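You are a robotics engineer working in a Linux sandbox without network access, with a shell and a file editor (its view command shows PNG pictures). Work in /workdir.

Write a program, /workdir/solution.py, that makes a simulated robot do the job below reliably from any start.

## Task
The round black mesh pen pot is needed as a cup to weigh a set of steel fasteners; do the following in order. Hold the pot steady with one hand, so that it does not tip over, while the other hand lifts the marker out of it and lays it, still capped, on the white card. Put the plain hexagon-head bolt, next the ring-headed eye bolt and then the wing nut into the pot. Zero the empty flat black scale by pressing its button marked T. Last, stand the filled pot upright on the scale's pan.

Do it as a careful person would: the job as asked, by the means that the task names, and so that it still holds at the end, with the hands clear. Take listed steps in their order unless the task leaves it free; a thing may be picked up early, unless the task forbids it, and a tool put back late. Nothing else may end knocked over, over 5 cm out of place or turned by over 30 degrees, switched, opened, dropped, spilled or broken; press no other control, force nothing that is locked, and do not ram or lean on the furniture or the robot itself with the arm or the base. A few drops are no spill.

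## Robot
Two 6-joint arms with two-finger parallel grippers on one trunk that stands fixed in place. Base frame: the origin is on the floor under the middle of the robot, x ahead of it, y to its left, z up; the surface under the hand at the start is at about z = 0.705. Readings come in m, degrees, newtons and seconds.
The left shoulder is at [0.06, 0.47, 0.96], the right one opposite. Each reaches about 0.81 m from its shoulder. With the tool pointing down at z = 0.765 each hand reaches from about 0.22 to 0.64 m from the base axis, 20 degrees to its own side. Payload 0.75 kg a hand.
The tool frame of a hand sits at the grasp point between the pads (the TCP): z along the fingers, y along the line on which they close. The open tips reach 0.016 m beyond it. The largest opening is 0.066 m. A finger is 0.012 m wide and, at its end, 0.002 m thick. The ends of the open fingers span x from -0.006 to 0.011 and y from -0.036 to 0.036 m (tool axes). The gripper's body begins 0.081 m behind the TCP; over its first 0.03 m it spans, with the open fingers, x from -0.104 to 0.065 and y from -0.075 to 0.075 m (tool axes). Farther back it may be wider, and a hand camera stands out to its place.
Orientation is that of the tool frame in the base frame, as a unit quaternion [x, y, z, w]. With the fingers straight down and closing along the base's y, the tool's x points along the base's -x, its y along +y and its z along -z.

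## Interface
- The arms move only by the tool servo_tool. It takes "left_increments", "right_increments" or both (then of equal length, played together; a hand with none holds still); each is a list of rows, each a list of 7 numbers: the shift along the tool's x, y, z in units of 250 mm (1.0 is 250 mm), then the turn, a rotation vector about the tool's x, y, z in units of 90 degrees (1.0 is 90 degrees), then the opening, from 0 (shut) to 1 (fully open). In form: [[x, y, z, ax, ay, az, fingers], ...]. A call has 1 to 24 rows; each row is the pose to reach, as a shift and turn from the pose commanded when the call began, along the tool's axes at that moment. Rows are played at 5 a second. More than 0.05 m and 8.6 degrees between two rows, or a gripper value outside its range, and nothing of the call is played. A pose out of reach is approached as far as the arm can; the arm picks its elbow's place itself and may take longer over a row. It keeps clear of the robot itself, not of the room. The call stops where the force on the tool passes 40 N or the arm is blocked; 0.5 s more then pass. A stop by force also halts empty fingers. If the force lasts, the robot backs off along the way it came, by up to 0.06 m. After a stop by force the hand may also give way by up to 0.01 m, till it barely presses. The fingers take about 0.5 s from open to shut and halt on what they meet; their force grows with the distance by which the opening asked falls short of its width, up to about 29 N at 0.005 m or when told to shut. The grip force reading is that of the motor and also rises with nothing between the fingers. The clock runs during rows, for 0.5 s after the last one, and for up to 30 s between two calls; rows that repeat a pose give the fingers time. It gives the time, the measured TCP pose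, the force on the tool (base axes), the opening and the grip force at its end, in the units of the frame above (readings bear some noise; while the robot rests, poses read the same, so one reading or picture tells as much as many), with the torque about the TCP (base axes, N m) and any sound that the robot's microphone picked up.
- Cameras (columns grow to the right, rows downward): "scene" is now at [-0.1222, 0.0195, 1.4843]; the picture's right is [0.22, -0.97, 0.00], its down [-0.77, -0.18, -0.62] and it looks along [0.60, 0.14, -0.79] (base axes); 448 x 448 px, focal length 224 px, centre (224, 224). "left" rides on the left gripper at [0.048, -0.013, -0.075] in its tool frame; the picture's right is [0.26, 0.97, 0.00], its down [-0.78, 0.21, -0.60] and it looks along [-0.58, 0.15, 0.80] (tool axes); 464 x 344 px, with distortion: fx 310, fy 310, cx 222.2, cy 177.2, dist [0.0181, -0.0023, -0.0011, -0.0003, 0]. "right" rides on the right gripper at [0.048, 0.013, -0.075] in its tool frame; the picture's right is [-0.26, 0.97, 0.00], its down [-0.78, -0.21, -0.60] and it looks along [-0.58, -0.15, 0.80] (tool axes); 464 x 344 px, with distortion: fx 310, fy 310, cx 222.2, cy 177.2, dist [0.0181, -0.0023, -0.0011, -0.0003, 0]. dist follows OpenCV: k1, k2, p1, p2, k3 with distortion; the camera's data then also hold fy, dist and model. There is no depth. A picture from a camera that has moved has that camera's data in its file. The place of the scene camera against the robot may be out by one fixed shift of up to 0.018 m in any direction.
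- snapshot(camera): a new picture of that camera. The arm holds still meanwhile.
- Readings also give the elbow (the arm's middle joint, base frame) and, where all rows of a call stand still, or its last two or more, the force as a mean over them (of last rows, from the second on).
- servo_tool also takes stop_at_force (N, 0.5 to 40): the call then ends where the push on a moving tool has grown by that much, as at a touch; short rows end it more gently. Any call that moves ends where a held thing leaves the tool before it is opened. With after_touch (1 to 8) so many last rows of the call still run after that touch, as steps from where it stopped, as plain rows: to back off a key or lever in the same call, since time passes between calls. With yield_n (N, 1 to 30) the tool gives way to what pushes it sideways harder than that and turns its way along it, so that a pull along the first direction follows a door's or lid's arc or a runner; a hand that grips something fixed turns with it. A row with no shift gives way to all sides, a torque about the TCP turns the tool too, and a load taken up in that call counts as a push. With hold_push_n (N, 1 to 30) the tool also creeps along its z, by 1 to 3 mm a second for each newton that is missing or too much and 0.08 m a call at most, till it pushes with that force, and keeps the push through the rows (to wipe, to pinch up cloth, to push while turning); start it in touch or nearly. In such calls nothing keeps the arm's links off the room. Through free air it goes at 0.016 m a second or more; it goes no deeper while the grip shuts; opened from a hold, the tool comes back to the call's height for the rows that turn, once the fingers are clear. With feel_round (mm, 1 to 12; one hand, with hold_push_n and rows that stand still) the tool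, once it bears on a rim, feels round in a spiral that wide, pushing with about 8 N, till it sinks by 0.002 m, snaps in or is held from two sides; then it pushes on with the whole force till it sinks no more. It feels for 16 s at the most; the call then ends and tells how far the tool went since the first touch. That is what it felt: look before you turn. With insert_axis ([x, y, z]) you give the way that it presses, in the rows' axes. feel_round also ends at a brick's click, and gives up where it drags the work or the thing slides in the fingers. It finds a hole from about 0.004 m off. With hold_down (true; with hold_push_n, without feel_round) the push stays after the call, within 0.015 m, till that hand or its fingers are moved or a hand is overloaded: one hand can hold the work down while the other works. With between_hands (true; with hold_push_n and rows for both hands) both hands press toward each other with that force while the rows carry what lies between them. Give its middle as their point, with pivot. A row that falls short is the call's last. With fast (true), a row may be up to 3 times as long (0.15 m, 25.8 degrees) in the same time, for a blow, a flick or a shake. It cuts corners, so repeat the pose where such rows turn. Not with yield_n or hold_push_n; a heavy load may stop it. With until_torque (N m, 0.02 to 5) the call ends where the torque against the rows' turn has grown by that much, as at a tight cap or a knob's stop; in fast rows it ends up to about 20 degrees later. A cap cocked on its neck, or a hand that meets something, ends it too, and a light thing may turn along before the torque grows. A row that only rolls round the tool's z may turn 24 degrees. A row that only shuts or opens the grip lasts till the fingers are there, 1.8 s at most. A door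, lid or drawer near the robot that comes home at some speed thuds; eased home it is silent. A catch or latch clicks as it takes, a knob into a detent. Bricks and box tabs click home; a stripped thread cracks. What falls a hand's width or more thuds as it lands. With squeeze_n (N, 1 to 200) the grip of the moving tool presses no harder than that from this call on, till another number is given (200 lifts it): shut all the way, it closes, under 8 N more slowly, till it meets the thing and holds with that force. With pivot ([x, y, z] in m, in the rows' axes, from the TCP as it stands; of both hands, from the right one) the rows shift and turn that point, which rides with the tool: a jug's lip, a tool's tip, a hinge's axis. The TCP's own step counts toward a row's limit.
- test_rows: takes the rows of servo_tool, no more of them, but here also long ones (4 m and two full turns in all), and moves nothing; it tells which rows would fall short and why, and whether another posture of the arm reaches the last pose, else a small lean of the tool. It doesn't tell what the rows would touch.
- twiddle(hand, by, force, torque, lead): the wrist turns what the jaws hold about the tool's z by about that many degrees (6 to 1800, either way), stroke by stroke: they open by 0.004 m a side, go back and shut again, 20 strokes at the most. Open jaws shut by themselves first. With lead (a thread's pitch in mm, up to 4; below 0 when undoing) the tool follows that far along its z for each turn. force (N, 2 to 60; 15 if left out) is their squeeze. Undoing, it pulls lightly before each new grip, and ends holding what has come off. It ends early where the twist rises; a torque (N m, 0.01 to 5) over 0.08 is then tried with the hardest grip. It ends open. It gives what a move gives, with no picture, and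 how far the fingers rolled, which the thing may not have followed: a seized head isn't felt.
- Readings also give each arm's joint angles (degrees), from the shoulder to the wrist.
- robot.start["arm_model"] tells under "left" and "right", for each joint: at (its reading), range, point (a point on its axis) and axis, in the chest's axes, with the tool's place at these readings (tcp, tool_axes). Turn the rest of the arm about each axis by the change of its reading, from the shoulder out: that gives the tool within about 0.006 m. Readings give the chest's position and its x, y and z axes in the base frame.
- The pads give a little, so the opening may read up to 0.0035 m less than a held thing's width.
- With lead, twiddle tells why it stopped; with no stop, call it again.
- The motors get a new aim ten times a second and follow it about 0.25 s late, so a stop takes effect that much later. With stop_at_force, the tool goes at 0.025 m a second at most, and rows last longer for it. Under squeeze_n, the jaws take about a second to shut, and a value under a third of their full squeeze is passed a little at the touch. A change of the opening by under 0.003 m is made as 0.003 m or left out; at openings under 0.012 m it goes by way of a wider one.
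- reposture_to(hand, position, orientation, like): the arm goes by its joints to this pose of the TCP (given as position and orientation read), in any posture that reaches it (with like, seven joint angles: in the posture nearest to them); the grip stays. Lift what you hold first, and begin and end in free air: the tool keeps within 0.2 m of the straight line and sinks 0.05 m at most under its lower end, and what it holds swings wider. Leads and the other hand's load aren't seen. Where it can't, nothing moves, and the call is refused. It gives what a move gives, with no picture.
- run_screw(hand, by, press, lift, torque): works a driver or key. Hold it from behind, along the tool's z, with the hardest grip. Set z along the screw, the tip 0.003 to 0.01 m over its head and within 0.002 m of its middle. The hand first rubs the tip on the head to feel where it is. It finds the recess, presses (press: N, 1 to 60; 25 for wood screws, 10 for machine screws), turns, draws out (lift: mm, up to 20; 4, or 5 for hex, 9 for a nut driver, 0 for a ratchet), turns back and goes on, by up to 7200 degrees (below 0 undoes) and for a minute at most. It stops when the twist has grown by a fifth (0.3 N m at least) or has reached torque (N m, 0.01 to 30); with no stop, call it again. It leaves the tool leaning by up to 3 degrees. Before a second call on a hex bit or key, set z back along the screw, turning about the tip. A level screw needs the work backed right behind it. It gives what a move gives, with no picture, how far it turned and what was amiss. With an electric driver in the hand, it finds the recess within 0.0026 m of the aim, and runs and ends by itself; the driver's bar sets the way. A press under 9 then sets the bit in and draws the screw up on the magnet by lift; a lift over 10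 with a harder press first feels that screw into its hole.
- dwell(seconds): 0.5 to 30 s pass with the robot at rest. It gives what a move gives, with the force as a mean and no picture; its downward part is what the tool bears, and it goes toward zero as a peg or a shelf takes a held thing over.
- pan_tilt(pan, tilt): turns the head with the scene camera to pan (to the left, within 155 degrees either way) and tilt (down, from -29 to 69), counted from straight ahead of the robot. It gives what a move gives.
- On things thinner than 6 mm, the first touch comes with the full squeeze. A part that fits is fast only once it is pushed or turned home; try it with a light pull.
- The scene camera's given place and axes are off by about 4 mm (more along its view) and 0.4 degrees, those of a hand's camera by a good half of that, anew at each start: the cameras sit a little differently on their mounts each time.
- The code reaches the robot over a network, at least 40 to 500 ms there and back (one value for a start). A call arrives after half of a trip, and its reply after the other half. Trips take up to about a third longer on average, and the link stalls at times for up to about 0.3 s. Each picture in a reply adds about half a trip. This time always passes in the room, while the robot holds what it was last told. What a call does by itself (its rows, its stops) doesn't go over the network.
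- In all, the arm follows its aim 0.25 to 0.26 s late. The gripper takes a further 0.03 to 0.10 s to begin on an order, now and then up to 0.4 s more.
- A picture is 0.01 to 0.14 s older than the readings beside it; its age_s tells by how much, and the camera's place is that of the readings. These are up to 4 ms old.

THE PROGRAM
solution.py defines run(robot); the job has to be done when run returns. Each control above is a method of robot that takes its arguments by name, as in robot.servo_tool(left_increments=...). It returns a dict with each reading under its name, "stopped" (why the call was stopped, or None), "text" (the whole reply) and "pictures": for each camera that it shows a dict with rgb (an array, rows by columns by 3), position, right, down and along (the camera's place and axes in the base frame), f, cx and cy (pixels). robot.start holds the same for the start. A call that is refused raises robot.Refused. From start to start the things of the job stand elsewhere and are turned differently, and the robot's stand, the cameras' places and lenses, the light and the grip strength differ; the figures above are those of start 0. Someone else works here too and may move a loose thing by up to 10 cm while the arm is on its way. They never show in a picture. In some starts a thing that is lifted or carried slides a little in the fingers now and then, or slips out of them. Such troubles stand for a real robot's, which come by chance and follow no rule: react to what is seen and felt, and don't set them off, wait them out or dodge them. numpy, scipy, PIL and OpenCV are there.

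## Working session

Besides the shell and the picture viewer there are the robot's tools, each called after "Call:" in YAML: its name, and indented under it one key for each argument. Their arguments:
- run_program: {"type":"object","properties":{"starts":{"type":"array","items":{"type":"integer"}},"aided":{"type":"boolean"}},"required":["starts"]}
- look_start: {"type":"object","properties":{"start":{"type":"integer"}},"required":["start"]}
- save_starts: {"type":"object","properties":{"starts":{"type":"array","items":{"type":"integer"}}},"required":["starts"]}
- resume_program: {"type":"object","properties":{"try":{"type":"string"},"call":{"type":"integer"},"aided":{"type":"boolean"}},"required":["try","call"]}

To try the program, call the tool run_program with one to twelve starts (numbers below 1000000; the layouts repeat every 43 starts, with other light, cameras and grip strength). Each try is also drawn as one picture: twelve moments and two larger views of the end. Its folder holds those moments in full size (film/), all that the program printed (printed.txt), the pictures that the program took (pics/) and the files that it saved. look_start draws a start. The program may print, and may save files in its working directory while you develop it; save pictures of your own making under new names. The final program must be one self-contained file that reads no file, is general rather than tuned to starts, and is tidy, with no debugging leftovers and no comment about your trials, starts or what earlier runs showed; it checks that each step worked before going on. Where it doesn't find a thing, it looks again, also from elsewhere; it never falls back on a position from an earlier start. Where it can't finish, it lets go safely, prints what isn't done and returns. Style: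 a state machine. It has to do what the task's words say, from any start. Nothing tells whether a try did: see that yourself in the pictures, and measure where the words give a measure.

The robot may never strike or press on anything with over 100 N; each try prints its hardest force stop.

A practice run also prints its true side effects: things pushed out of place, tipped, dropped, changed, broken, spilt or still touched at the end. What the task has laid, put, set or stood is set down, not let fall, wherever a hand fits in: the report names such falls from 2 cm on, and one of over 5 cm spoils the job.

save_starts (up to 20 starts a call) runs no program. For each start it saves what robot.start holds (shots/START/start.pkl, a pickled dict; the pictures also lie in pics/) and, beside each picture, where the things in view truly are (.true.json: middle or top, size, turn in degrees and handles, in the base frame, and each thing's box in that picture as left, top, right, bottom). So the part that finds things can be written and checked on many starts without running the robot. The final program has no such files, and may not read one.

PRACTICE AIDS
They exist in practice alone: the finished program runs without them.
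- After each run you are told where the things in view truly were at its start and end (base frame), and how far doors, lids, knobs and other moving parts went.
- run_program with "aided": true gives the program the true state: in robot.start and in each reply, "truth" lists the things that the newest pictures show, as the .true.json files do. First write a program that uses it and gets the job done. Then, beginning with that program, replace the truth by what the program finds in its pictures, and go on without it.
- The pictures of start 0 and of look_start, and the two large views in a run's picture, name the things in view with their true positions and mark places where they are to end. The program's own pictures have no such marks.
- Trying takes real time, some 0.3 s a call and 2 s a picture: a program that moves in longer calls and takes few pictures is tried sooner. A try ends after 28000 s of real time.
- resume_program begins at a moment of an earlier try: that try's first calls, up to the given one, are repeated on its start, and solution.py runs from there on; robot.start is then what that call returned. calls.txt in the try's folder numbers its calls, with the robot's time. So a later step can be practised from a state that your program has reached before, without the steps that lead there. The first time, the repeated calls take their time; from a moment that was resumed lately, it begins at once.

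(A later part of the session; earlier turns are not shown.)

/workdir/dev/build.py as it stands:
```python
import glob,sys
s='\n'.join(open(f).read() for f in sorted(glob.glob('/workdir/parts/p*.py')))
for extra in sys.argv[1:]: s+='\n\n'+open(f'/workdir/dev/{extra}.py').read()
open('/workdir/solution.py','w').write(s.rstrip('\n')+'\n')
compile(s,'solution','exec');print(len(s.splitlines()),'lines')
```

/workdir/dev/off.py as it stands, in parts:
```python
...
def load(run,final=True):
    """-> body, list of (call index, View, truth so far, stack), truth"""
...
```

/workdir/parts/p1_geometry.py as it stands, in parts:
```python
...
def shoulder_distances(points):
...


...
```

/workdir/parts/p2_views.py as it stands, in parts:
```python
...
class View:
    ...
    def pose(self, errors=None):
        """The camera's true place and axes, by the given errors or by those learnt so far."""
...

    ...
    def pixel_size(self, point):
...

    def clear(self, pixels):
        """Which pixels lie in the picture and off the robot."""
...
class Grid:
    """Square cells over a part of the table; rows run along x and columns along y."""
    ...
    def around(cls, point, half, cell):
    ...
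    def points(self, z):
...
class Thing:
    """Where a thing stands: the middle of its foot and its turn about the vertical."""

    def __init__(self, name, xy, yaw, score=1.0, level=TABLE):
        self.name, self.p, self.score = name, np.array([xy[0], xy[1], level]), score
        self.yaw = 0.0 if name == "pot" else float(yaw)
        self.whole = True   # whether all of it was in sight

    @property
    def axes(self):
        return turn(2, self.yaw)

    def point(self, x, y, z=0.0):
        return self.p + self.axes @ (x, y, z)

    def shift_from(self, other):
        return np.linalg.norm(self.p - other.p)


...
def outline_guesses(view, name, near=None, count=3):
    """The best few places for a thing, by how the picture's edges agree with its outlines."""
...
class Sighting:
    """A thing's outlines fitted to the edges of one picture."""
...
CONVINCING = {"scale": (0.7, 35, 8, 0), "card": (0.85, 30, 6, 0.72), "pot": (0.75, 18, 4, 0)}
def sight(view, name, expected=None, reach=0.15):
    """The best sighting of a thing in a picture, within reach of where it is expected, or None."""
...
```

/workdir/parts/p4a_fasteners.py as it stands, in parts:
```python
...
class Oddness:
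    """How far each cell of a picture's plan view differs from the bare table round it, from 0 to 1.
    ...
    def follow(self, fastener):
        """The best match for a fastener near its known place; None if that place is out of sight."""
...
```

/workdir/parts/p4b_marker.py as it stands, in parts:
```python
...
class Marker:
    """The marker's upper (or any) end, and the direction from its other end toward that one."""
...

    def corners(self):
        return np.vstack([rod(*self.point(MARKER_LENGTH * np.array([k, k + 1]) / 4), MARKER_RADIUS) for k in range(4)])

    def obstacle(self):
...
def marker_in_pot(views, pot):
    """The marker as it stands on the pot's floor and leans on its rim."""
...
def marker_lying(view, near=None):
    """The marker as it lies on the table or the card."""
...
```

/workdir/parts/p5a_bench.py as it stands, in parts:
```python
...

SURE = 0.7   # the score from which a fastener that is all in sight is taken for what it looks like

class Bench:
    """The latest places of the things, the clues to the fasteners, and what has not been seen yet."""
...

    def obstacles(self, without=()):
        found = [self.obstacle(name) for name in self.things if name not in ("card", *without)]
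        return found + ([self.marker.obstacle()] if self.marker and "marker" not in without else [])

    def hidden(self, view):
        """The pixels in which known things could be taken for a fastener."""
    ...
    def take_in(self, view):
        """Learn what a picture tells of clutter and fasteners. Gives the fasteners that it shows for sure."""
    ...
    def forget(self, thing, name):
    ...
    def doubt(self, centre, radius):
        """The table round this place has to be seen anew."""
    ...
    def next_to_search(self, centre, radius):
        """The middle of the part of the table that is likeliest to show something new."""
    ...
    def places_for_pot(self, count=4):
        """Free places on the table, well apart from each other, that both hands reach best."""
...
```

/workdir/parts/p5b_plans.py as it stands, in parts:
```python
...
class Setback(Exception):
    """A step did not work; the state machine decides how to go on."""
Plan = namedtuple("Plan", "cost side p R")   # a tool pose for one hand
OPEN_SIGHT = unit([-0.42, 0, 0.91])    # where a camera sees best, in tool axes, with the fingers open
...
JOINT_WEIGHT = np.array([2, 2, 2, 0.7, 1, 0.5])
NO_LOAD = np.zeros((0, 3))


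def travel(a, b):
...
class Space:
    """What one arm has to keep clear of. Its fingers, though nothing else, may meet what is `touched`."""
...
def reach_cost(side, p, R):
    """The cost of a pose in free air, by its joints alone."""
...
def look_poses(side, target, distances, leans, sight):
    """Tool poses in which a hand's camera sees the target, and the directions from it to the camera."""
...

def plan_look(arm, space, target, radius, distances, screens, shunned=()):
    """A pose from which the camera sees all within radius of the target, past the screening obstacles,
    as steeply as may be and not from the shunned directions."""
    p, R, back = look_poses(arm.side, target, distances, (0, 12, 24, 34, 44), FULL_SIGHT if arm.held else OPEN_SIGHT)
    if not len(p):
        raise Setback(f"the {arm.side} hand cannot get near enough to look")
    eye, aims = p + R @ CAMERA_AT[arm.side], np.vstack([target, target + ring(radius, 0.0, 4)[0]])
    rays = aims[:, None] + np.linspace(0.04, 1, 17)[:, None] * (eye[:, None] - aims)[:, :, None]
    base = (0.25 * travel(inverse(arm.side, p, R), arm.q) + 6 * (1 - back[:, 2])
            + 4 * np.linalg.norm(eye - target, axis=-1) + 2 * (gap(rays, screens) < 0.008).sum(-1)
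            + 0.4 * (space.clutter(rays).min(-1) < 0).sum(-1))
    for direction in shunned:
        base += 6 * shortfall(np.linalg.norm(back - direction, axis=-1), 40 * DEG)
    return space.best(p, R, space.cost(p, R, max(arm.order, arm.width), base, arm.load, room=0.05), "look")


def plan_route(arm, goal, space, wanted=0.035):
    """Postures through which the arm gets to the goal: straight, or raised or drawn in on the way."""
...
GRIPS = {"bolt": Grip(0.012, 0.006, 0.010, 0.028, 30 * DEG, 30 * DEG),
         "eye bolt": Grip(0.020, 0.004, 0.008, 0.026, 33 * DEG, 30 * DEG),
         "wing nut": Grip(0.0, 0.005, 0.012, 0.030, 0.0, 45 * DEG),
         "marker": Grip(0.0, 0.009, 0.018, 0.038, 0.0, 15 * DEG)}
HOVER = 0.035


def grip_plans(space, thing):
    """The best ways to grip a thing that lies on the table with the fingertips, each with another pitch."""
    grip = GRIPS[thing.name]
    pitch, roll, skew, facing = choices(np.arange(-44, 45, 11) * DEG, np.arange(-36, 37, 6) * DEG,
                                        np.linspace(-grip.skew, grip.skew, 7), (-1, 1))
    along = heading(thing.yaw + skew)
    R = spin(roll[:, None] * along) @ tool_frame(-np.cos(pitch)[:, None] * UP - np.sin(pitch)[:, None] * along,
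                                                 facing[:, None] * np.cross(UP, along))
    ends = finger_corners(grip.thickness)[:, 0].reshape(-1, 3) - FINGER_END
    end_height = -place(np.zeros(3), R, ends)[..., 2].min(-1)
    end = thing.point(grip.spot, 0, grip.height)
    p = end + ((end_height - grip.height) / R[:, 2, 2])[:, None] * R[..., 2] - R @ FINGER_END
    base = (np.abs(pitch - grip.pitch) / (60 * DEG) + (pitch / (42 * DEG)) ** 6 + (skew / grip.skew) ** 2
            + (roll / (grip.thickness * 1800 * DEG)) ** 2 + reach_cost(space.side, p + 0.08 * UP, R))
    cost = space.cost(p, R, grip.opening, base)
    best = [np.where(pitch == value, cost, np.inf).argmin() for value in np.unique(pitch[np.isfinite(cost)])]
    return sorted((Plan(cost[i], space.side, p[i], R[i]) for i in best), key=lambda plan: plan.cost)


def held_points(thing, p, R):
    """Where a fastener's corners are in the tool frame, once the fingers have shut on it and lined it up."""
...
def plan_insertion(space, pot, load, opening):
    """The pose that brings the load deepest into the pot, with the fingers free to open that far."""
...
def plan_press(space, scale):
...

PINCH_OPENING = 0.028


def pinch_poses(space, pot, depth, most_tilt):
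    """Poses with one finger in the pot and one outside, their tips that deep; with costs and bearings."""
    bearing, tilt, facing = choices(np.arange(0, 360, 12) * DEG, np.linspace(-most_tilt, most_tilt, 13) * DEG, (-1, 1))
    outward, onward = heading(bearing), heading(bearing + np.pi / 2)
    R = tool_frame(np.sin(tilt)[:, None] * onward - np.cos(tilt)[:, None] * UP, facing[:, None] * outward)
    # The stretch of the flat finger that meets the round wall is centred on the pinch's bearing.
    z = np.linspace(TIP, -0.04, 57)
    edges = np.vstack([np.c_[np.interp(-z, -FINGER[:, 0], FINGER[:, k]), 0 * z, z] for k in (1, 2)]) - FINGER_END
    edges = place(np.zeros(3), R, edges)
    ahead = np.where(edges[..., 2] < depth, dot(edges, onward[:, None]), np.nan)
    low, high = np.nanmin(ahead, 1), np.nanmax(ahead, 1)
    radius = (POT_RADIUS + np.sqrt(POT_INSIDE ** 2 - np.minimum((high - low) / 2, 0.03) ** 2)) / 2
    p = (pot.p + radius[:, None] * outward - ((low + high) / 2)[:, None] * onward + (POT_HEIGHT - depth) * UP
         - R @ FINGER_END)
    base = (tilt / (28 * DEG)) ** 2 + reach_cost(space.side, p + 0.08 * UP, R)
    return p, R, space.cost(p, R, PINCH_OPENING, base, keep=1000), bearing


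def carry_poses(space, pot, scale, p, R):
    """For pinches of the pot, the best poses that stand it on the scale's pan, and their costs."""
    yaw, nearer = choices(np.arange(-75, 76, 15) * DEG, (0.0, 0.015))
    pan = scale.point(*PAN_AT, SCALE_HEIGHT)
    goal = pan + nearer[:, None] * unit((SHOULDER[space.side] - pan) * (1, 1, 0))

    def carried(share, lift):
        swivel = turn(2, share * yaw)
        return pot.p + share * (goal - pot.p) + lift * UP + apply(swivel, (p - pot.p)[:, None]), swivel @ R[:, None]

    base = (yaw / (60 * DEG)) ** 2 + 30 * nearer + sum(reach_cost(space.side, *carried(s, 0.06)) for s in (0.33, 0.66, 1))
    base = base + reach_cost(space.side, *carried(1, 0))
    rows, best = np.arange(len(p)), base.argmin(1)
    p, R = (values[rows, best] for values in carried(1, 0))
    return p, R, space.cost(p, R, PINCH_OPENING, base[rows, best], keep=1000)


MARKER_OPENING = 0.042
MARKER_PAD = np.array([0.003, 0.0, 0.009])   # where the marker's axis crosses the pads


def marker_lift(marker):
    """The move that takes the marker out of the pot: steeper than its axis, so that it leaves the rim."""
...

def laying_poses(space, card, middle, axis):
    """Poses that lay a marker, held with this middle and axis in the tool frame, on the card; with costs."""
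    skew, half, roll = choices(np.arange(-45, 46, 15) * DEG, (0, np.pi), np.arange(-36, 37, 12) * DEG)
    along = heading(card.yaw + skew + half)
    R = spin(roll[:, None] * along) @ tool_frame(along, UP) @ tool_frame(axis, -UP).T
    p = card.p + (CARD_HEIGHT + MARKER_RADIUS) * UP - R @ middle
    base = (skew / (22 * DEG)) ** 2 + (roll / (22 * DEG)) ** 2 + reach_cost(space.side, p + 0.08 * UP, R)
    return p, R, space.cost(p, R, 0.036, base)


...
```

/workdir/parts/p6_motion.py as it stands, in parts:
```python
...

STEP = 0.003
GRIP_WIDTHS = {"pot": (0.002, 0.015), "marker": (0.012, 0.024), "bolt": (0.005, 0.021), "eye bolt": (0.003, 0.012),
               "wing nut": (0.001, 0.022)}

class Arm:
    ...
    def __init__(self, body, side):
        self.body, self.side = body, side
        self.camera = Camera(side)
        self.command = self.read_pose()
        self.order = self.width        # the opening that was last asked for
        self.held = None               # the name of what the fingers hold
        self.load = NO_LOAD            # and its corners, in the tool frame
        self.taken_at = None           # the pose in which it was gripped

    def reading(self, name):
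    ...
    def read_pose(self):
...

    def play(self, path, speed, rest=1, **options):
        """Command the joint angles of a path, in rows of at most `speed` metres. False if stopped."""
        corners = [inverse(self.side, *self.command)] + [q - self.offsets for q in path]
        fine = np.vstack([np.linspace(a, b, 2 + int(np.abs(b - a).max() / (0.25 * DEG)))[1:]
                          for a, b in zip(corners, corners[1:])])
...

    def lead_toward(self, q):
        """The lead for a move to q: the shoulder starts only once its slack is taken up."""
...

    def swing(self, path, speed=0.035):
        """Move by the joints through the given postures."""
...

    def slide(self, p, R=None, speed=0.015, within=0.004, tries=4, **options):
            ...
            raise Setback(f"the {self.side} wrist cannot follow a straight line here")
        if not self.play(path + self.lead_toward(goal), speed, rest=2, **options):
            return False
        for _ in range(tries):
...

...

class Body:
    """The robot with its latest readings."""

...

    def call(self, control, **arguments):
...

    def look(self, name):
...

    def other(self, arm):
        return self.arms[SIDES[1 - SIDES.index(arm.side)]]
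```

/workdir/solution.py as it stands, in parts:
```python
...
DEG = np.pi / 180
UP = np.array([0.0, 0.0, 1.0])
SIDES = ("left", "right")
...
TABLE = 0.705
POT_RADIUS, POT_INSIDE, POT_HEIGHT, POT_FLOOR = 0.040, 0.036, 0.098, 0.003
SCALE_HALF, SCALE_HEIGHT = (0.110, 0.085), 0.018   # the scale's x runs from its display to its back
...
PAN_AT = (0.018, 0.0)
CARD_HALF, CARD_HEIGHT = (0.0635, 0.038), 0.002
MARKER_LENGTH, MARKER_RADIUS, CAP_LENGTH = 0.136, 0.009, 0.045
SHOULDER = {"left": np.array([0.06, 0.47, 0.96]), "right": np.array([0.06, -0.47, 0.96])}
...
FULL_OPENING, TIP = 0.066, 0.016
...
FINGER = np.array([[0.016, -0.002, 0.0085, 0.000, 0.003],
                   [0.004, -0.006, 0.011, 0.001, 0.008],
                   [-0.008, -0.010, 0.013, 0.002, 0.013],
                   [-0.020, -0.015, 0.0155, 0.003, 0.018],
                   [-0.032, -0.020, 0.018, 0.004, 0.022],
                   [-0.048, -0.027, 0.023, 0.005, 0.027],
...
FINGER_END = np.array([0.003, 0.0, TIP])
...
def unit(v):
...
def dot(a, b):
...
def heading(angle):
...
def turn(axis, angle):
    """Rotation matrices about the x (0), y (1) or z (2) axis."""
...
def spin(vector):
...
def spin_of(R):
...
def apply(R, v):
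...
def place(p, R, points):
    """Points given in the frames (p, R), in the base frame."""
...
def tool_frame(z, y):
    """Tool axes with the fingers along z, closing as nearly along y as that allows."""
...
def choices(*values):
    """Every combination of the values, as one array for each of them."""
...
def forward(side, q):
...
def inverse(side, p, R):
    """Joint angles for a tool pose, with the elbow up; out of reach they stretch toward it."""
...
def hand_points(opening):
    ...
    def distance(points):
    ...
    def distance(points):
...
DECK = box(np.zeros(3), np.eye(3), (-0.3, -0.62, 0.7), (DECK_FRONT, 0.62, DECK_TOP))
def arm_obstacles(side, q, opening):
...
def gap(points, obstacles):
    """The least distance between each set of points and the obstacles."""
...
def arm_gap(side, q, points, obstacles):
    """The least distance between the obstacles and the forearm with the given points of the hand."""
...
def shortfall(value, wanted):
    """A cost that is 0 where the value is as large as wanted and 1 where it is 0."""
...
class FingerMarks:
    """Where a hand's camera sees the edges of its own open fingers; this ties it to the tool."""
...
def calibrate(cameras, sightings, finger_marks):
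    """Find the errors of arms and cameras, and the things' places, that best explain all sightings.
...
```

```bash
cd /workdir; python3 - <<'EOF'
def sub(f,*pairs):
    s=open(f).read()
    for a,b in pairs:
        assert a in s,(f,a)
        s=s.replace(a,b)
    open(f,'w').write(s)
s=open('parts/p5b_plans.py').read()
a=s.index('def pinch_poses(')
s=s[:a]+'''def pinch_poses(space, pot, depth, most_tilt):
    """Poses with one finger in the pot and one outside, their tips that deep; with their costs."""
    bearing, tilt, facing = choices(np.arange(0, 360, 12) * DEG, np.linspace(-most_tilt, most_tilt, 13), (-1, 1))
    outward, onward = heading(bearing), heading(bearing + np.pi / 2)
    R = tool_frame(np.sin(tilt)[:, None] * onward - np.cos(tilt)[:, None] * UP, facing[:, None] * outward)
    # The stretch of the flat finger that meets the round wall is centred on the pinch's bearing.
    z = np.linspace(TIP, -0.04, 57)
    edges = np.vstack([np.c_[np.interp(-z, -FINGER[:, 0], FINGER[:, k]), 0 * z, z] for k in (1, 2)]) - FINGER_END
    edges = place(np.zeros(3), R, edges)
    ahead = np.where(edges[..., 2] < depth, dot(edges, onward[:, None]), np.nan)
    low, high = np.nanmin(ahead, 1), np.nanmax(ahead, 1)
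    radius = (POT_RADIUS + np.sqrt(POT_INSIDE ** 2 - np.minimum((high - low) / 2, 0.03) ** 2)) / 2
    p = (pot.p + radius[:, None] * outward - ((low + high) / 2)[:, None] * onward + (POT_HEIGHT - depth) * UP
         - R @ FINGER_END)
    base = (tilt / (28 * DEG)) ** 2 + reach_cost(space.side, p + ABOVE, R)
    return p, R, space.cost(p, R, PINCH_OPENING, base, keep=1000)


Carry = namedtuple("Carry", "cost pinch setting foot")   # the poses at both ends, and the pot's new place


def plan_carry(space, pot, goal):
    """The best pinch and the pose with which one hand stands the pot at the goal, or very near it."""
    p, R, cost = pinch_poses(space, pot, 0.022, 48 * DEG)
    space.best(p, R, cost, "pinch the pot")
    p, R, cost = (values[np.isfinite(cost)] for values in (p, R, cost))
    yaw, nearer = choices(np.arange(-75, 76, 15) * DEG, (0.0, 0.015))
    feet = goal + nearer[:, None] * unit((SHOULDER[space.side] - goal) * (1, 1, 0))

    def carried(share, lift):
        swivel = turn(2, share * yaw)
        return pot.p + share * (feet - pot.p) + lift * UP + apply(swivel, (p - pot.p)[:, None]), swivel @ R[:, None]

    base = (yaw / (60 * DEG)) ** 2 + 30 * nearer + reach_cost(space.side, *carried(1, 0))
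    base += sum(reach_cost(space.side, *carried(share, 0.06)) for share in (0.33, 0.66, 1))
    rows, way = np.arange(len(p)), base.argmin(1)
    end_p, end_R = (values[rows, way] for values in carried(1, 0))
    cost = space.cost(end_p, end_R, PINCH_OPENING, cost + base[rows, way], keep=1000)
    setting, i = space.best(end_p, end_R, cost, "carry the pot there"), cost.argmin()
    return Carry(cost[i], Plan(cost[i], space.side, p[i], R[i]), setting, feet[way[i]])


MARKER_OPENING = 0.042
MARKER_PAD = np.array([0.003, 0.0, 0.009])   # where the marker's axis crosses the pads
MARKER_HOLD = 0.016                          # and how far that is from the cap's end


def marker_lift(marker):
    """The move that takes the marker out of the pot: steeper than its axis, so that it leaves the rim."""
    return 0.125 * unit(marker.axis + 0.6 * UP)


def laying_poses(space, card, load):
    """Poses that lay the marker, whose corners in the tool frame are the load, on the card; with costs."""
    middle = load.mean(0)
    axis = np.linalg.svd(load - middle, full_matrices=False)[2][0]
    skew, half, roll = choices(np.arange(-45, 46, 15) * DEG, (0, np.pi), np.arange(-36, 37, 12) * DEG)
    along = heading(card.yaw + skew + half)
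    R = spin(roll[:, None] * along) @ tool_frame(along, UP) @ tool_frame(axis, -UP).T
    p = card.p + (CARD_HEIGHT + MARKER_RADIUS) * UP - R @ middle
    base = (skew / (22 * DEG)) ** 2 + (roll / (22 * DEG)) ** 2 + reach_cost(space.side, p + ABOVE, R)
    return p, R, space.cost(p, R, 0.036, base)


Takings = namedtuple("Takings", "side cost p R")   # rows of poses: before the grip, grip, half up, up, card


def plan_takings(space, table_space, marker, card):
    """Ways to take the marker by its cap and lay it on the card."""
    angle, bearing, facing = choices(np.arange(45, 96, 10) * DEG, np.arange(0, 360, 12) * DEG, (-1, 1))
    aside = heading(bearing) @ tool_frame(marker.axis, np.eye(3)[1]).T
    z = -np.cos(angle)[:, None] * marker.axis - np.sin(angle)[:, None] * aside
    R = tool_frame(z, facing[:, None] * np.cross(marker.axis, aside))
    p, lift = marker.point(MARKER_HOLD) - R @ MARKER_PAD, marker_lift(marker)
    path = np.stack([p - 0.05 * z + 0.015 * UP, p, p + lift / 2, p + lift], 1)
    base = ((angle - 75 * DEG) / (35 * DEG)) ** 2 + 1.5 * (1 + z[:, 2])
    cost = space.cost(p, R, MARKER_OPENING, base + reach_cost(space.side, path, R[:, None]).sum(1), keep=1000)
    options, layings = [], {}
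    for i in np.argsort(cost)[:min(np.isfinite(cost).sum(), 60)]:
        if (angle[i], facing[i]) not in layings:
            layings[angle[i], facing[i]] = laying_poses(table_space, card, (marker.corners() - p[i]) @ R[i])
        lay_p, lay_R, lay_cost = layings[angle[i], facing[i]]
        other_way = dot(lay_R[..., 0], lay_R[lay_cost.argmin(), :, 0]) < 0
        for k in {lay_cost.argmin(), np.where(other_way, lay_cost, np.inf).argmin()}:
            if np.isfinite(lay_cost[k]):
                options.append((cost[i] + lay_cost[k], np.vstack([path[i], lay_p[k]]), [R[i]] * 4 + [lay_R[k]]))
    if not options:
        raise Setback(f"the {space.side} hand has no way to take the marker to the card")
    return Takings(space.side, *map(np.array, zip(*options)))


def costs_beside(takings, holder, below=np.inf):
    """The costs of the takings next to the arm that holds the pot; those not below the limit are left out."""
    hopeful, cost = takings.cost < below, np.full(len(takings.cost), np.inf)
    if hopeful.any():
        q = inverse(takings.side, takings.p[hopeful], takings.R[hopeful])
        room = arm_gap(takings.side, q, hand_points(MARKER_OPENING), holder).min(1)
        cost[hopeful] = np.where(room > 0.01, takings.cost[hopeful] + 10 * shortfall(room, 0.035), np.inf)
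    return cost


def plan_hold(space, pot, marker, takings):
    """The pinch that steadies the pot and leaves the most room for the marker and the hand that takes it."""
    p, R, cost = pinch_poses(space, pot, 0.015, 60 * DEG)
    rising = [marker.moved(share * marker_lift(marker)).obstacle() for share in (0, 0.3, 0.6, 1)]
    cost = cost + 8 * shortfall(gap(place(p, R, hand_points(0.01)), rising), 0.025)
    total = np.full(len(p), np.inf)
    for i in np.argsort(cost)[:np.isfinite(cost).sum()]:
        holder = arm_obstacles(space.side, inverse(space.side, p[i], R[i]), 0.01)
        total[i] = cost[i] + costs_beside(takings, holder, total.min() - cost[i]).min()
    return space.best(p, R, total, "hold the pot beside the other hand")


def cheapest(planner, options):
    """The cheapest of the plans that the planner makes for the options."""
    plans, trouble = [], Setback("there is nothing to choose from")
    for option in options:
        try:
            plans.append(planner(option))
        except Setback as setback:
            trouble = setback
    if not plans:
        raise trouble
    return min(plans, key=lambda plan: plan.cost)
'''
s=s.replace("p + 0.08 * UP","p + ABOVE").replace("NO_LOAD = np.zeros((0, 3))\n","NO_LOAD = np.zeros((0, 3))\nABOVE = 0.08 * UP                      # from where a hand comes straight down on its work\n")
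s=s.replace('''def plan_look(arm''','''def parking(side):
    return inverse(side, np.array([0.3, 0.44 * np.sign(SHOULDER[side][1]), 1.05]), tool_frame([0.15, 0, -1], np.eye(3)[1]))


def plan_survey_look(arm, space, target, used):
    """A safe posture for looking at the target that differs most from those already used."""
    p, R, _ = look_poses(arm.side, target, (0.3, 0.38), (0, 20, 35, 45), OPEN_SIGHT)
    q = inverse(arm.side, p, R)
    safe = (arm_gap(arm.side, q, arm.points(), space.obstacles) > 0.04) & (np.abs(q[:, 3]) < 80 * DEG) & (p[:, 0] < 0.6)
    novelty = np.min([travel(q, other) for other in used], 0) if used else 0
    return space.best(p, R, np.where(safe, 0.2 * travel(q, arm.q) - novelty, np.inf), "look")


def plan_look(arm''')
open('parts/p5b_plans.py','w').write(s)
sub('parts/p4b_marker.py',('''    def corners(self):''','''    def moved(self, shift):
        return Marker(self.top + shift, self.axis, self.score)

    def corners(self):'''))
sub('parts/p5a_bench.py',('''    def obstacles(self, without=()):
''','''    def obstacles(self, without=()):
        if not self.things:
            return [lambda points: points[..., 2] - TABLE - TALLEST]
'''),('SURE = 0.7   # the','TALLEST = 0.14   # how high the table counts as taken before it has been surveyed\nSURE = 0.7       # the'))
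s=open('parts/p6_motion.py').read()
s=s.replace('''        self.taken_at = None           # the pose in which it was gripped
''','''        self.rest = None               # a pose in which that thing would stand or lie safely
        self.way_out = None            # a pose in free air that the hand can slide back to
''')
s=s.replace('''rest=1, **options):
        """Command the joint angles of a path, in rows of at most `speed` metres. False if stopped."""''','''rest=2, **options):
        """Command the joint angles of a path, in rows of at most `speed` metres."""''')
s=s.replace('''                self.command = self.read_pose()
                return False
        return True
''','''                self.command = self.read_pose()
                raise Setback(f"the {self.side} arm stopped: {reply['stopped'] or 'out of reach'}")
''')
a=s.index('    def swing(');b=s.index('class Body:')
s=s[:a]+'''    def swing(self, path):
        """Move by the joints through the given postures."""
        self.play([q - (0, 0.5 * DEG, 0, 0, 0, 0) for q in path], 0.035)

    def slide(self, p, R, speed=0.015, within=0.003, tries=3):
        """Move in a straight line, then trim until the hand is within that distance."""
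        p0, R0 = self.pose
        t = np.linspace(0, 1, 9)[1:, None]
        path = inverse(self.side, p0 + t * (p - p0), R0 @ spin(t * spin_of(R0.T @ R)))
        goal = path[-1]
        if np.abs(np.diff(np.vstack([self.q, path]), axis=0)).max() > 40 * DEG:
            raise Setback(f"the {self.side} wrist cannot follow a straight line here")
        self.play(path + self.lead_toward(goal), speed)
        for _ in range(tries):
            if np.linalg.norm(self.pose[0] - p) < within:
                break
            self.play([self.q + 0.8 * (goal - self.q) + self.lead_toward(goal)], speed)

    def lower(self, p, R, above=0.008, below=0.008, press=0.001):
        """Come down in small steps onto something that is expected in this pose, and rest on it.

        Gives the height over that pose at which the hand came to bear.
        """
        self.slide(p + above * UP, R, speed=0.01, tries=1)
        stalls, free_lead = 0, self.lead
        for _ in range(int((above + below) / STEP) + 6):
            height = self.pose[0][2] - p[2]
            if height < -below:
                break
            self.slide(p + (height - STEP) * UP, R, tries=0)
            if height - (self.pose[0][2] - p[2]) > STEP / 3:
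                stalls, free_lead = 0, self.lead
            elif (stalls := stalls + 1) > (height > STEP):
                self.play([inverse(self.side, self.pose[0] - press * UP, R) + free_lead], 0.01, rest=1)
                return self.pose[0][2] - p[2]
        raise Setback(f"the {self.side} hand met nothing where it came down")

    def push_down(self, depth):
        p, R = forward(self.side, self.q + self.lead)
        self.play([inverse(self.side, p - depth * UP, R)], 0.01, rest=1)

    def rise(self):
        """Go back to free air."""
        if self.way_out:
            way_out, self.way_out = self.way_out, None
            self.slide(*way_out, within=0.015, tries=2)

    def set_fingers(self, opening, **options):
        self.order = float(np.clip(opening, 0, FULL_OPENING))
        self.play([self.q + self.lead], 0.01, rest=3, **options)

    def grip(self, name, squeezes=(FULL_SQUEEZE,)):
        """Shut the fingers on a thing, with one squeeze after the other. Their width then has to fit it."""
        opening = self.order
        for squeeze in squeezes:
            self.set_fingers(0, squeeze_n=squeeze)
        if not self.fits(name):
            self.set_fingers(opening)
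            raise Setback(f"the {self.side} hand did not get hold of the {name}")
        self.held, self.rest = name, self.pose

    def fits(self, name):
        return GRIP_WIDTHS[name][0] < self.width < GRIP_WIDTHS[name][1]

    def check_hold(self):
        if not self.fits(self.held):
            raise Setback(f"the {self.held} has slipped out of the {self.side} hand")

    def release(self, wider):
        self.held, self.load = None, NO_LOAD
        self.set_fingers(self.width + wider, squeeze_n=FULL_SQUEEZE)


'''+s[b:]
s=s.replace("STEP = 0.003\n","STEP = 0.003\nGENTLE_SQUEEZE, FULL_SQUEEZE = 6, 200\n")
open('parts/p6_motion.py','w').write(s)
EOF
cat > parts/p7_worker.py <<'EOF'

# ---------------------------------------------------------------------------------------------
# The robot at the table: moves that keep clear of what is known, and looks that add to it
# ---------------------------------------------------------------------------------------------

# How each thing is looked at: the height aimed at, the radius to be seen and the camera's distances.
LOOKS = {"scale": (0.018, 0.11, (0.30, 0.36)), "card": (0.0, 0.07, (0.22, 0.28)), "pot": (0.09, 0.05, (0.17, 0.22)),
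         "close": (0.005, 0.035, (0.19, 0.23)), "wide": (0.005, 0.08, (0.30, 0.36))}
STANDING_SCORE, LYING_SCORE = 0.15, 0.3   # from which the marker counts as found in the pot and on the table


class Worker:
    def __init__(self, robot):
        self.body, self.bench = Body(robot), Bench()
        self.arms = self.body.arms
        self.things = self.bench.things
        self.doubted = set()   # things that were not where they were expected

    def holding(self, name):
        return next((arm for arm in self.arms.values() if arm.held == name), None)

    def free_arms(self, target):
        """The arms that hold nothing, the nearest first."""
        nearest = [self.arms[SIDES[i]] for i in np.argsort(shoulder_distances(target))]
        return [arm for arm in nearest if not arm.held]

    def space(self, arm, *touching):
        """What an arm has to keep clear of in a job for which the other one is parked, unless that is in use."""
        other = self.body.other(arm)
        obstacles = [DECK, *arm_obstacles(other.side, other.q if other.held else parking(other.side), other.width),
                     *self.bench.obstacles(touching)]
        touched = [self.bench.obstacle("pot")] if "pot" in touching else []
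        (touched if "table" in touching else obstacles).append(table_top)
        return Space(arm.side, obstacles, self.bench.clutter, touched)

    def route(self, arm, goal):
        arm.rise()
        obstacles = [DECK, table_top, *self.body.other(arm).obstacles(), *self.bench.obstacles()]
        arm.swing(plan_route(arm, goal, Space(arm.side, obstacles, self.bench.clutter)))

    def park(self, arm):
        if not arm.held and travel(arm.q, parking(arm.side)) > 0.4:
            self.route(arm, parking(arm.side))

    def go(self, arm, p, R):
        self.park(self.body.other(arm))
        self.route(arm, inverse(arm.side, p, R))

    def approach(self, plan, hover, opening=None, above=ABOVE):
        """Bring a hand straight down to that height over its planned pose. Gives the arm."""
        arm = self.arms[plan.side]
        arm.rise()
        arm.order = arm.order if opening is None else opening
        self.go(arm, plan.p + above, plan.R)
        arm.way_out = plan.p + above, plan.R
        arm.slide(plan.p + hover * UP, plan.R)
        return arm

    # Looking

    def look_at(self, target, kind, arms=None, shunned=()):
        """Take a picture of a place with the first of the arms that can. Gives it and the fasteners in it."""
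        height, radius, distances = LOOKS[kind]
        target, trouble = np.r_[target[:2], TABLE + height], Setback("no hand is free to look")
        for arm in arms or self.free_arms(target):
            screens = self.space(arm, *[kind, "marker"] * (kind == "pot"), "scale", *FASTENERS, "table").obstacles
            try:
                arm.rise()
                arm.order = arm.order if arm.held else FULL_OPENING
                plan = plan_look(arm, self.space(arm), target, radius, distances, screens, shunned)
            except Setback as setback:
                trouble = setback
                continue
            self.go(arm, plan.p, plan.R)
            return self.body.look(arm.side)
        raise trouble

    def update(self, view, name, reach=0.16):
        """Take a thing's place from a picture. Gives the sighting, if there is one."""
        known = self.things.get(name)
        sighting = sight(view, name, known, reach)
        if sighting:
            self.things[name] = sighting.thing
            if name == "scale" and known and not sighting.shows_display:
                sighting.thing.yaw += np.pi * round((known.yaw - sighting.thing.yaw) / np.pi)
            if name == "pot" and known and self.bench.marker:
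                self.bench.marker = self.bench.marker.moved(sighting.thing.p - known.p)
        return sighting

    def locate(self, name, arms=None, shunned=()):
        """Look for the scale, the card or the pot from one side after the other. Gives its sighting."""
        shunned = list(shunned)
        for attempt in range(5):
            if attempt or name in self.doubted or name not in self.things:
                self.update(self.body.look("scene"), name, 1.0 if attempt > 1 else 0.16)
            known = self.things.get(name)
            target = known.p if known else self.bench.next_to_search(self.things["pot"].p, 0.25)
            view = self.look_at(target, name if known and attempt < 2 else "wide", arms, shunned)
            sighting = self.update(view, name)
            self.bench.take_in(view)
            if sighting and (name != "scale" or sighting.shows_display):
                self.doubted.discard(name)
                return sighting
            shunned.append(unit(view.pose()[0] - target))
        raise Setback(f"the {name} cannot be found")

    def known(self, name, arms=None):
        """The scale, the card or the pot; it is looked for first if its place is in doubt."""
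        if name in self.doubted or name not in self.things:
            self.locate(name, arms)
        return self.things[name]

    def confirm(self, arm, name):
        """Check from where the hand is that a thing has stayed in place. Gives how far off the hand sees it."""
        expected = self.things[name]
        for camera in (arm.side, "scene"):
            sighting = Sighting(self.body.look(camera), expected)
            if sighting.convincing and sighting.thing.shift_from(expected) < 0.01:
                return (sighting.thing.p - expected.p) * (camera != "scene")
            if sighting.agrees(expected):
                return np.zeros(3)
        self.doubted.add(name)
        raise Setback(f"the {name} is not where it was")

    def study_marker(self, arms):
        """Look at the pot from two sides for the marker in it. Gives the pictures."""
        views, shunned = [], [self.bench.marker.axis] if self.bench.marker else []
        while len(views) < 2:
            if self.holding("pot"):
                view = self.look_at(self.things["pot"].p, "pot", arms, shunned)
            else:
                before = self.things["pot"]
                view = self.locate("pot", arms, shunned).view
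                views = views if self.things["pot"].shift_from(before) < 0.01 or len(shunned) > 3 else []
            views.append(view)
            shunned.append(unit(view.pose()[0] - self.things["pot"].point(0, 0, POT_HEIGHT)))
        return views

    def search(self, name, centre, radius):
        """Look for a fastener, first where there are clues to it, till it is seen well from close by."""
        visited, sides = [], []
        for _ in range(16):
            clue = self.bench.clue(name, visited)
            target = clue.p if clue else self.bench.next_to_search(centre, radius)
            shunned = [side for place, side in zip(visited, sides) if np.linalg.norm(place - target) < 0.04]
            visited.append(target)
            try:
                view = self.look_at(target, "close" if clue else "wide", shunned=shunned)
            except Setback:
                sides.append(UP)
                continue
            sides.append(unit(view.pose()[0] - target))
            found = self.bench.take_in(view).get(name)
            if found and view.pixel_size(found.p) < 0.0009:
                return found
            if clue and clue.name == name and clue.score >= SURE and len(visited) == 1:
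                centre, radius = clue.p, 0.12
                self.bench.doubt(centre, 0.13)
        raise Setback(f"the {name} cannot be found")

    # Handling

    def pinch(self, plan, squeezes):
        """Take the pot by its wall. Gives the arm."""
        arm = self.approach(plan, 0.05, PINCH_OPENING)
        shift = self.confirm(arm, "pot")
        arm.slide(plan.p + shift + 0.03 * UP, plan.R, within=0.002)
        arm.slide(plan.p + shift, plan.R, speed=0.008, within=0.002)
        arm.grip("pot", squeezes)
        return arm

    def pick(self, plan, thing):
        """Take a thing that lies on the table with the fingertips, and lift it."""
        grip = GRIPS[thing.name]
        arm = self.approach(plan, HOVER, grip.opening)
        view = self.body.look(arm.side)
        seen = Oddness(view, Grid.around(thing.p, 0.1, 0.001), self.bench.hidden(view)).follow(thing) or thing
        self.bench.forget(thing, thing.name)
        self.bench.clues.append(thing)
        if seen.score < 0.5 or seen.shift_from(thing) > 0.012:
            self.bench.take_in(view)
            raise Setback(f"the {thing.name} is not where it was")
        p = plan.p + seen.p - thing.p
        # A hand that leans sideways meets the table early with its lower finger, and follows that down as it shuts.
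        early = (grip.opening - grip.thickness) / 2 * abs(plan.R[2, 1])
        if arm.lower(p + early * UP, plan.R, press=0.001 + early) > 0.007:
            raise Setback(f"the {arm.side} hand met something over the {thing.name}")
        arm.grip(thing.name)
        arm.load = held_points(seen, p, plan.R)
        self.bench.forget(thing, thing.name)
        arm.rise()
        arm.check_hold()

    def set_down(self, arm, p, R, wider):
        """Lower what the hand holds till it bears in this pose, let go of it and rise."""
        arm.lower(p, R, above=0.014, below=0.014, press=0.0)
        arm.check_hold()
        arm.release(wider)
        arm.rise()

    def put_back(self, arm):
        """Free a hand safely: what it holds is set down where it was taken or was meant to lie."""
        p, R = arm.rest
        if arm.held == "pot" and not len(arm.load):
            arm.release(0.016)
            arm.rise()
            return
        if arm.held == "pot":
            arm.slide(p + POT_LIFT * UP, R, speed=0.012)
            arm.way_out = p + ABOVE, R
        else:
            self.approach(Plan(0, arm.side, p, R), HOVER)
        self.set_down(arm, p, R, 0.016)

    def carry_pot(self, carry, onto=None):
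        """Stand the pot in another place: on the table, or on the thing that is named."""
        arm = self.pinch(carry.pinch, (GENTLE_SQUEEZE, FULL_SQUEEZE))
        p, R = arm.rest
        pot = self.things["pot"]
        arm.load, arm.way_out = (rod(pot.p, pot.p + POT_HEIGHT * UP, POT_RADIUS, 16) - p) @ R, None
        self.doubted.add("pot")
        arm.slide(p + POT_LIFT * UP, R, speed=0.008, within=0.008)
        arm.check_hold()
        p, R = carry.setting.p, carry.setting.R
        arm.slide(p + POT_LIFT * UP, R, speed=0.012)
        arm.check_hold()
        if onto:
            self.confirm(arm, onto)
        arm.way_out = p + ABOVE, R
        self.set_down(arm, p, R, 0.016)
        self.things["pot"] = Thing("pot", carry.foot, 0.0, level=carry.foot[2])
EOF
cat > parts/p8_job.py <<'EOF'

# ---------------------------------------------------------------------------------------------
# The job
# ---------------------------------------------------------------------------------------------

State = Enum("State", "SURVEY FIND_MARKER HOLD_POT TAKE_MARKER PICK_MARKER LAY_MARKER CHECK_MARKER LET_GO_OF_POT "
                      "FIND_FASTENER PICK_FASTENER MOVE_POT INSERT_FASTENER CHECK_FASTENER ZERO_SCALE WEIGH_POT "
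                      "CHECK_POT DONE")
# The state that follows a setback; where none is named the same state is tried again.
AFTER_SETBACK = {State.HOLD_POT: State.FIND_MARKER, State.TAKE_MARKER: State.FIND_MARKER,
                 State.PICK_MARKER: State.FIND_MARKER, State.PICK_FASTENER: State.FIND_FASTENER,
                 State.MOVE_POT: State.FIND_FASTENER}
STEPS = {"marker": "the marker is not on the card", "bolt": "the bolt is not in the pot",
         "eye bolt": "the eye bolt is not in the pot", "wing nut": "the wing nut is not in the pot",
         "scale": "the scale is not zeroed", "pot": "the pot is not on the scale"}
MOST_SETBACKS = 8   # in one step
AWKWARD = 9.0       # the cost of a fastener's plan from which the pot is rather moved first

Fetch = namedtuple("Fetch", "cost grip")


class Job(Worker):
    """The state machine. Each state is the method of its name, which gives the next state."""

    def __init__(self, robot):
        super().__init__(robot)
        self.refused = robot.Refused
        self.steps = list(STEPS)   # what is still to do
        self.setbacks = Counter()
        self.sightings, self.survey_views = [], []
        self.lost_at = {}          # where things have slipped out of a hand
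        self.carry = None          # a planned move of the pot
        self.pot_moves = Counter()

    def run(self):
        state = State.SURVEY
        while state != State.DONE:
            try:
                state = getattr(self, state.name.lower())()
            except (Setback, self.refused) as setback:
                print(f"{state.name}: {setback}")
                self.setbacks[self.steps[0]] += 1
                self.carefully(self.recover)
                state = AFTER_SETBACK.get(state, state) if max(self.setbacks.values()) <= MOST_SETBACKS else State.DONE
        self.leave()
        print("Not done: " + "; ".join(STEPS[step] for step in self.steps) if self.steps else "The job is done.")

    def carefully(self, action, arms=None):
        """Do something with each arm, twice if the first try fails."""
        for arm in arms or self.arms.values():
            for _ in range(2):
                try:
                    action(arm)
                    break
                except (Setback, self.refused) as setback:
                    print(setback)

    def recover(self, arm):
        """After a setback: notice what has slipped, stand a lifted pot back, and return to free air."""
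        if arm.held:
            arm.set_fingers(0)
        if arm.held and not arm.fits(arm.held):
            self.lost_at[arm.held] = arm.pose[0]
            self.bench.doubt(arm.pose[0], 0.2)
            self.doubted |= {arm.held} & {"pot"}
            arm.way_out = arm.way_out or (arm.pose[0] + 0.03 * UP, arm.pose[1])
            arm.release(0.02)
        if arm.held != "pot":
            arm.rise()
        elif len(arm.load) or self.setbacks["marker"] % 3 == 0 and not self.holding("marker"):
            self.put_back(arm)

    def leave(self):
        for name in (*FASTENERS, "marker", "pot"):
            if arm := self.holding(name):
                self.carefully(self.put_back, [arm])
        self.carefully(self.park)

    # Calibration

    def survey(self):
        """Let both hands look at the scale, the pot and the card in many postures, and calibrate by that."""
        for arm in self.arms.values():
            self.park(arm)
        self.body.call("pan_tilt", pan=(0, 12, -12)[self.setbacks["marker"] % 3], tilt=50)
        scene = self.body.look("scene")
        self.sightings += [s for name in CONVINCING if (s := sight(scene, name))]
        rough = {name: outline_guesses(scene, name)[0] for name in ("scale", "pot")}
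        rough.update({s.thing.name: s.thing for s in self.sightings if s.view is scene})
        self.survey_views.append(scene)
        marks = {side: FingerMarks(self.survey_with(arm, rough)) for side, arm in self.arms.items()}
        things, kept = calibrate(self.body.cameras, self.sightings, marks)
        if not {"scale", "pot"} <= set(things) or min(sum(s.view.camera.name == side for s in kept) for side in SIDES) < 6:
            raise Setback("too little was seen to calibrate the arms")
        for camera in self.body.cameras.values():
            camera.calibrated = True
        self.things.update(things)
        views = [s.view for s in kept if s.thing.name == "pot"]
        self.bench.marker = marker_in_pot(views, things["pot"])
        for view in self.survey_views:
            self.bench.take_in(view)
        return State.HOLD_POT if self.bench.marker.score >= STANDING_SCORE else State.FIND_MARKER

    def survey_with(self, arm, rough):
        views = []
        arm.order = FULL_OPENING
        for k in range(7):
            target = list(rough.values())[k % len(rough)].p
            try:
                plan = plan_survey_look(arm, self.space(arm), target, [view.q for view in views])
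            except Setback:
                continue
            self.go(arm, plan.p, plan.R)
            views.append(self.body.look(arm.side))
            for name in CONVINCING:
                if sighting := sight(views[-1], name, rough.get(name), 0.12):
                    self.sightings.append(sighting)
                    rough.setdefault(name, sighting.thing)
        if not views:
            raise Setback(f"the {arm.side} hand cannot look at the things")
        self.survey_views += views
        return views

    # The marker

    def find_marker(self):
        if self.holding("marker"):
            return State.LAY_MARKER
        if "marker" in self.lost_at and self.see_marker_lying(self.lost_at["marker"]):
            return State.CHECK_MARKER
        views = self.study_marker(None)
        marker = marker_in_pot(views, self.things["pot"])
        self.bench.marker = marker if marker.score >= STANDING_SCORE else None
        if self.bench.marker:
            return State.TAKE_MARKER if self.holding("pot") else State.HOLD_POT
        if self.see_marker_lying(marker_lying(self.body.look("scene")).p):
            return State.CHECK_MARKER
        raise Setback("the marker cannot be found")

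    def see_marker_lying(self, near):
        """Look for the marker on the table round a place; if it is there, look again from close by."""
        self.things.pop("marker", None)
        for kind in ("wide", "card"):
            marker = marker_lying(self.look_at(near, kind), near)
            if marker.score < LYING_SCORE:
                return False
            near = marker.p
        self.things["marker"], self.bench.marker = marker, None
        return True

    def takings(self, arm):
        return plan_takings(self.space(arm, "marker"), self.space(arm, "marker", "table"), self.bench.marker,
                            self.known("card"))

    def hold_pot(self):
        plan = cheapest(lambda arm: plan_hold(self.space(arm, "pot"), self.things["pot"], self.bench.marker,
                                              self.takings(self.body.other(arm))), self.arms.values())
        self.pinch(plan, (GENTLE_SQUEEZE, 2 * GENTLE_SQUEEZE))
        return State.TAKE_MARKER

    def take_marker(self):
        holder, pot = self.holding("pot"), self.things["pot"]
        arm = self.body.other(holder)
        views = self.study_marker([arm])
        planned = self.bench.marker = marker_in_pot(views, pot)
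        takings = self.takings(arm)
        cost = costs_beside(takings, holder.obstacles())
        best = self.space(arm).best(takings.p, takings.R, cost, "take the marker beside the other hand")
        (before, at, _, lifted, laid), R = best.p, best.R[0]
        arm.order = MARKER_OPENING
        self.go(arm, before, R)
        arm.slide(before, R)
        marker = self.bench.marker = marker_in_pot(views + [self.body.look(arm.side)], pot)
        shift = marker.point(MARKER_HOLD) - planned.point(MARKER_HOLD)
        if marker.score < STANDING_SCORE or np.linalg.norm(shift) > 0.012:
            raise Setback("the marker is not where it was")
        arm.way_out = before, R
        arm.slide(at + shift, R, speed=0.01, within=0.002)
        arm.grip("marker", (GENTLE_SQUEEZE, FULL_SQUEEZE))
        holder.check_hold()
        arm.load, arm.rest = held_marker(marker, *arm.pose), (laid, best.R[-1])
        arm.way_out, self.bench.marker = (lifted + shift, R), None
        arm.slide(*arm.way_out, speed=0.01, within=0.008)
        arm.way_out = None
        arm.check_hold()
        return State.LAY_MARKER

    def pick_marker(self):
        marker, card = self.things["marker"], self.known("card")

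        def fetch(grip):
            space = self.space(self.arms[grip.side], "marker", "table")
            laying = space.best(*laying_poses(space, card, held_points(marker, grip.p, grip.R)), "reach the card")
            return Fetch(grip.cost + laying.cost, grip)

        self.lost_at["marker"] = marker.p
        self.pick(cheapest(fetch, self.grips(marker)).grip, marker)
        return State.LAY_MARKER

    def lay_marker(self):
        if not (arm := self.holding("marker")):
            return State.FIND_MARKER
        space = self.space(arm, "table")
        p, R, cost = laying_poses(space, self.known("card", [arm]), arm.load)
        plan = space.best(p, R, cost + 0.2 * travel(inverse(arm.side, p, R), arm.q), "reach the card")
        arm.rest = plan.p, plan.R
        self.approach(plan, 0.05)
        arm.check_hold()
        self.set_down(arm, plan.p + self.confirm(arm, "card"), plan.R, 0.014)
        self.lost_at["marker"] = self.things["card"].p
        return State.CHECK_MARKER

    def check_marker(self):
        view = self.look_at(self.things["card"].p, "card")
        marker = marker_lying(view, self.things["card"].p)
        if marker.score >= LYING_SCORE:
            self.things["marker"] = marker
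        if "marker" not in self.things:
            self.setbacks["marker"] += 1
            return State.FIND_MARKER
        if not self.update(view, "card"):
            self.locate("card")
        self.bench.take_in(view)
        card, marker = self.things["card"], self.things["marker"]
        if np.all(np.abs((marker.p - card.p) @ card.axes)[:2] < np.subtract(CARD_HALF, (0.03, 0.014))):
            return State.LET_GO_OF_POT
        self.setbacks["marker"] += 1
        return State.PICK_MARKER

    def let_go_of_pot(self):
        if holder := self.holding("pot"):
            self.park(self.body.other(holder))
            self.put_back(holder)
        self.steps.pop(0)
        return State.FIND_FASTENER

    # The fasteners

    def grips(self, thing):
        """The few best ways in which the free hands can take a thing from the table."""
        plans = [plan for arm in self.free_arms(thing.p)
                 for plan in grip_plans(self.space(arm, thing.name, "table"), thing)]
        return sorted(plans, key=lambda plan: plan.cost)[:5]

    def plan_fetch(self, thing):
        """The grip with which a fastener is best brought into the pot."""
        def fetch(grip):
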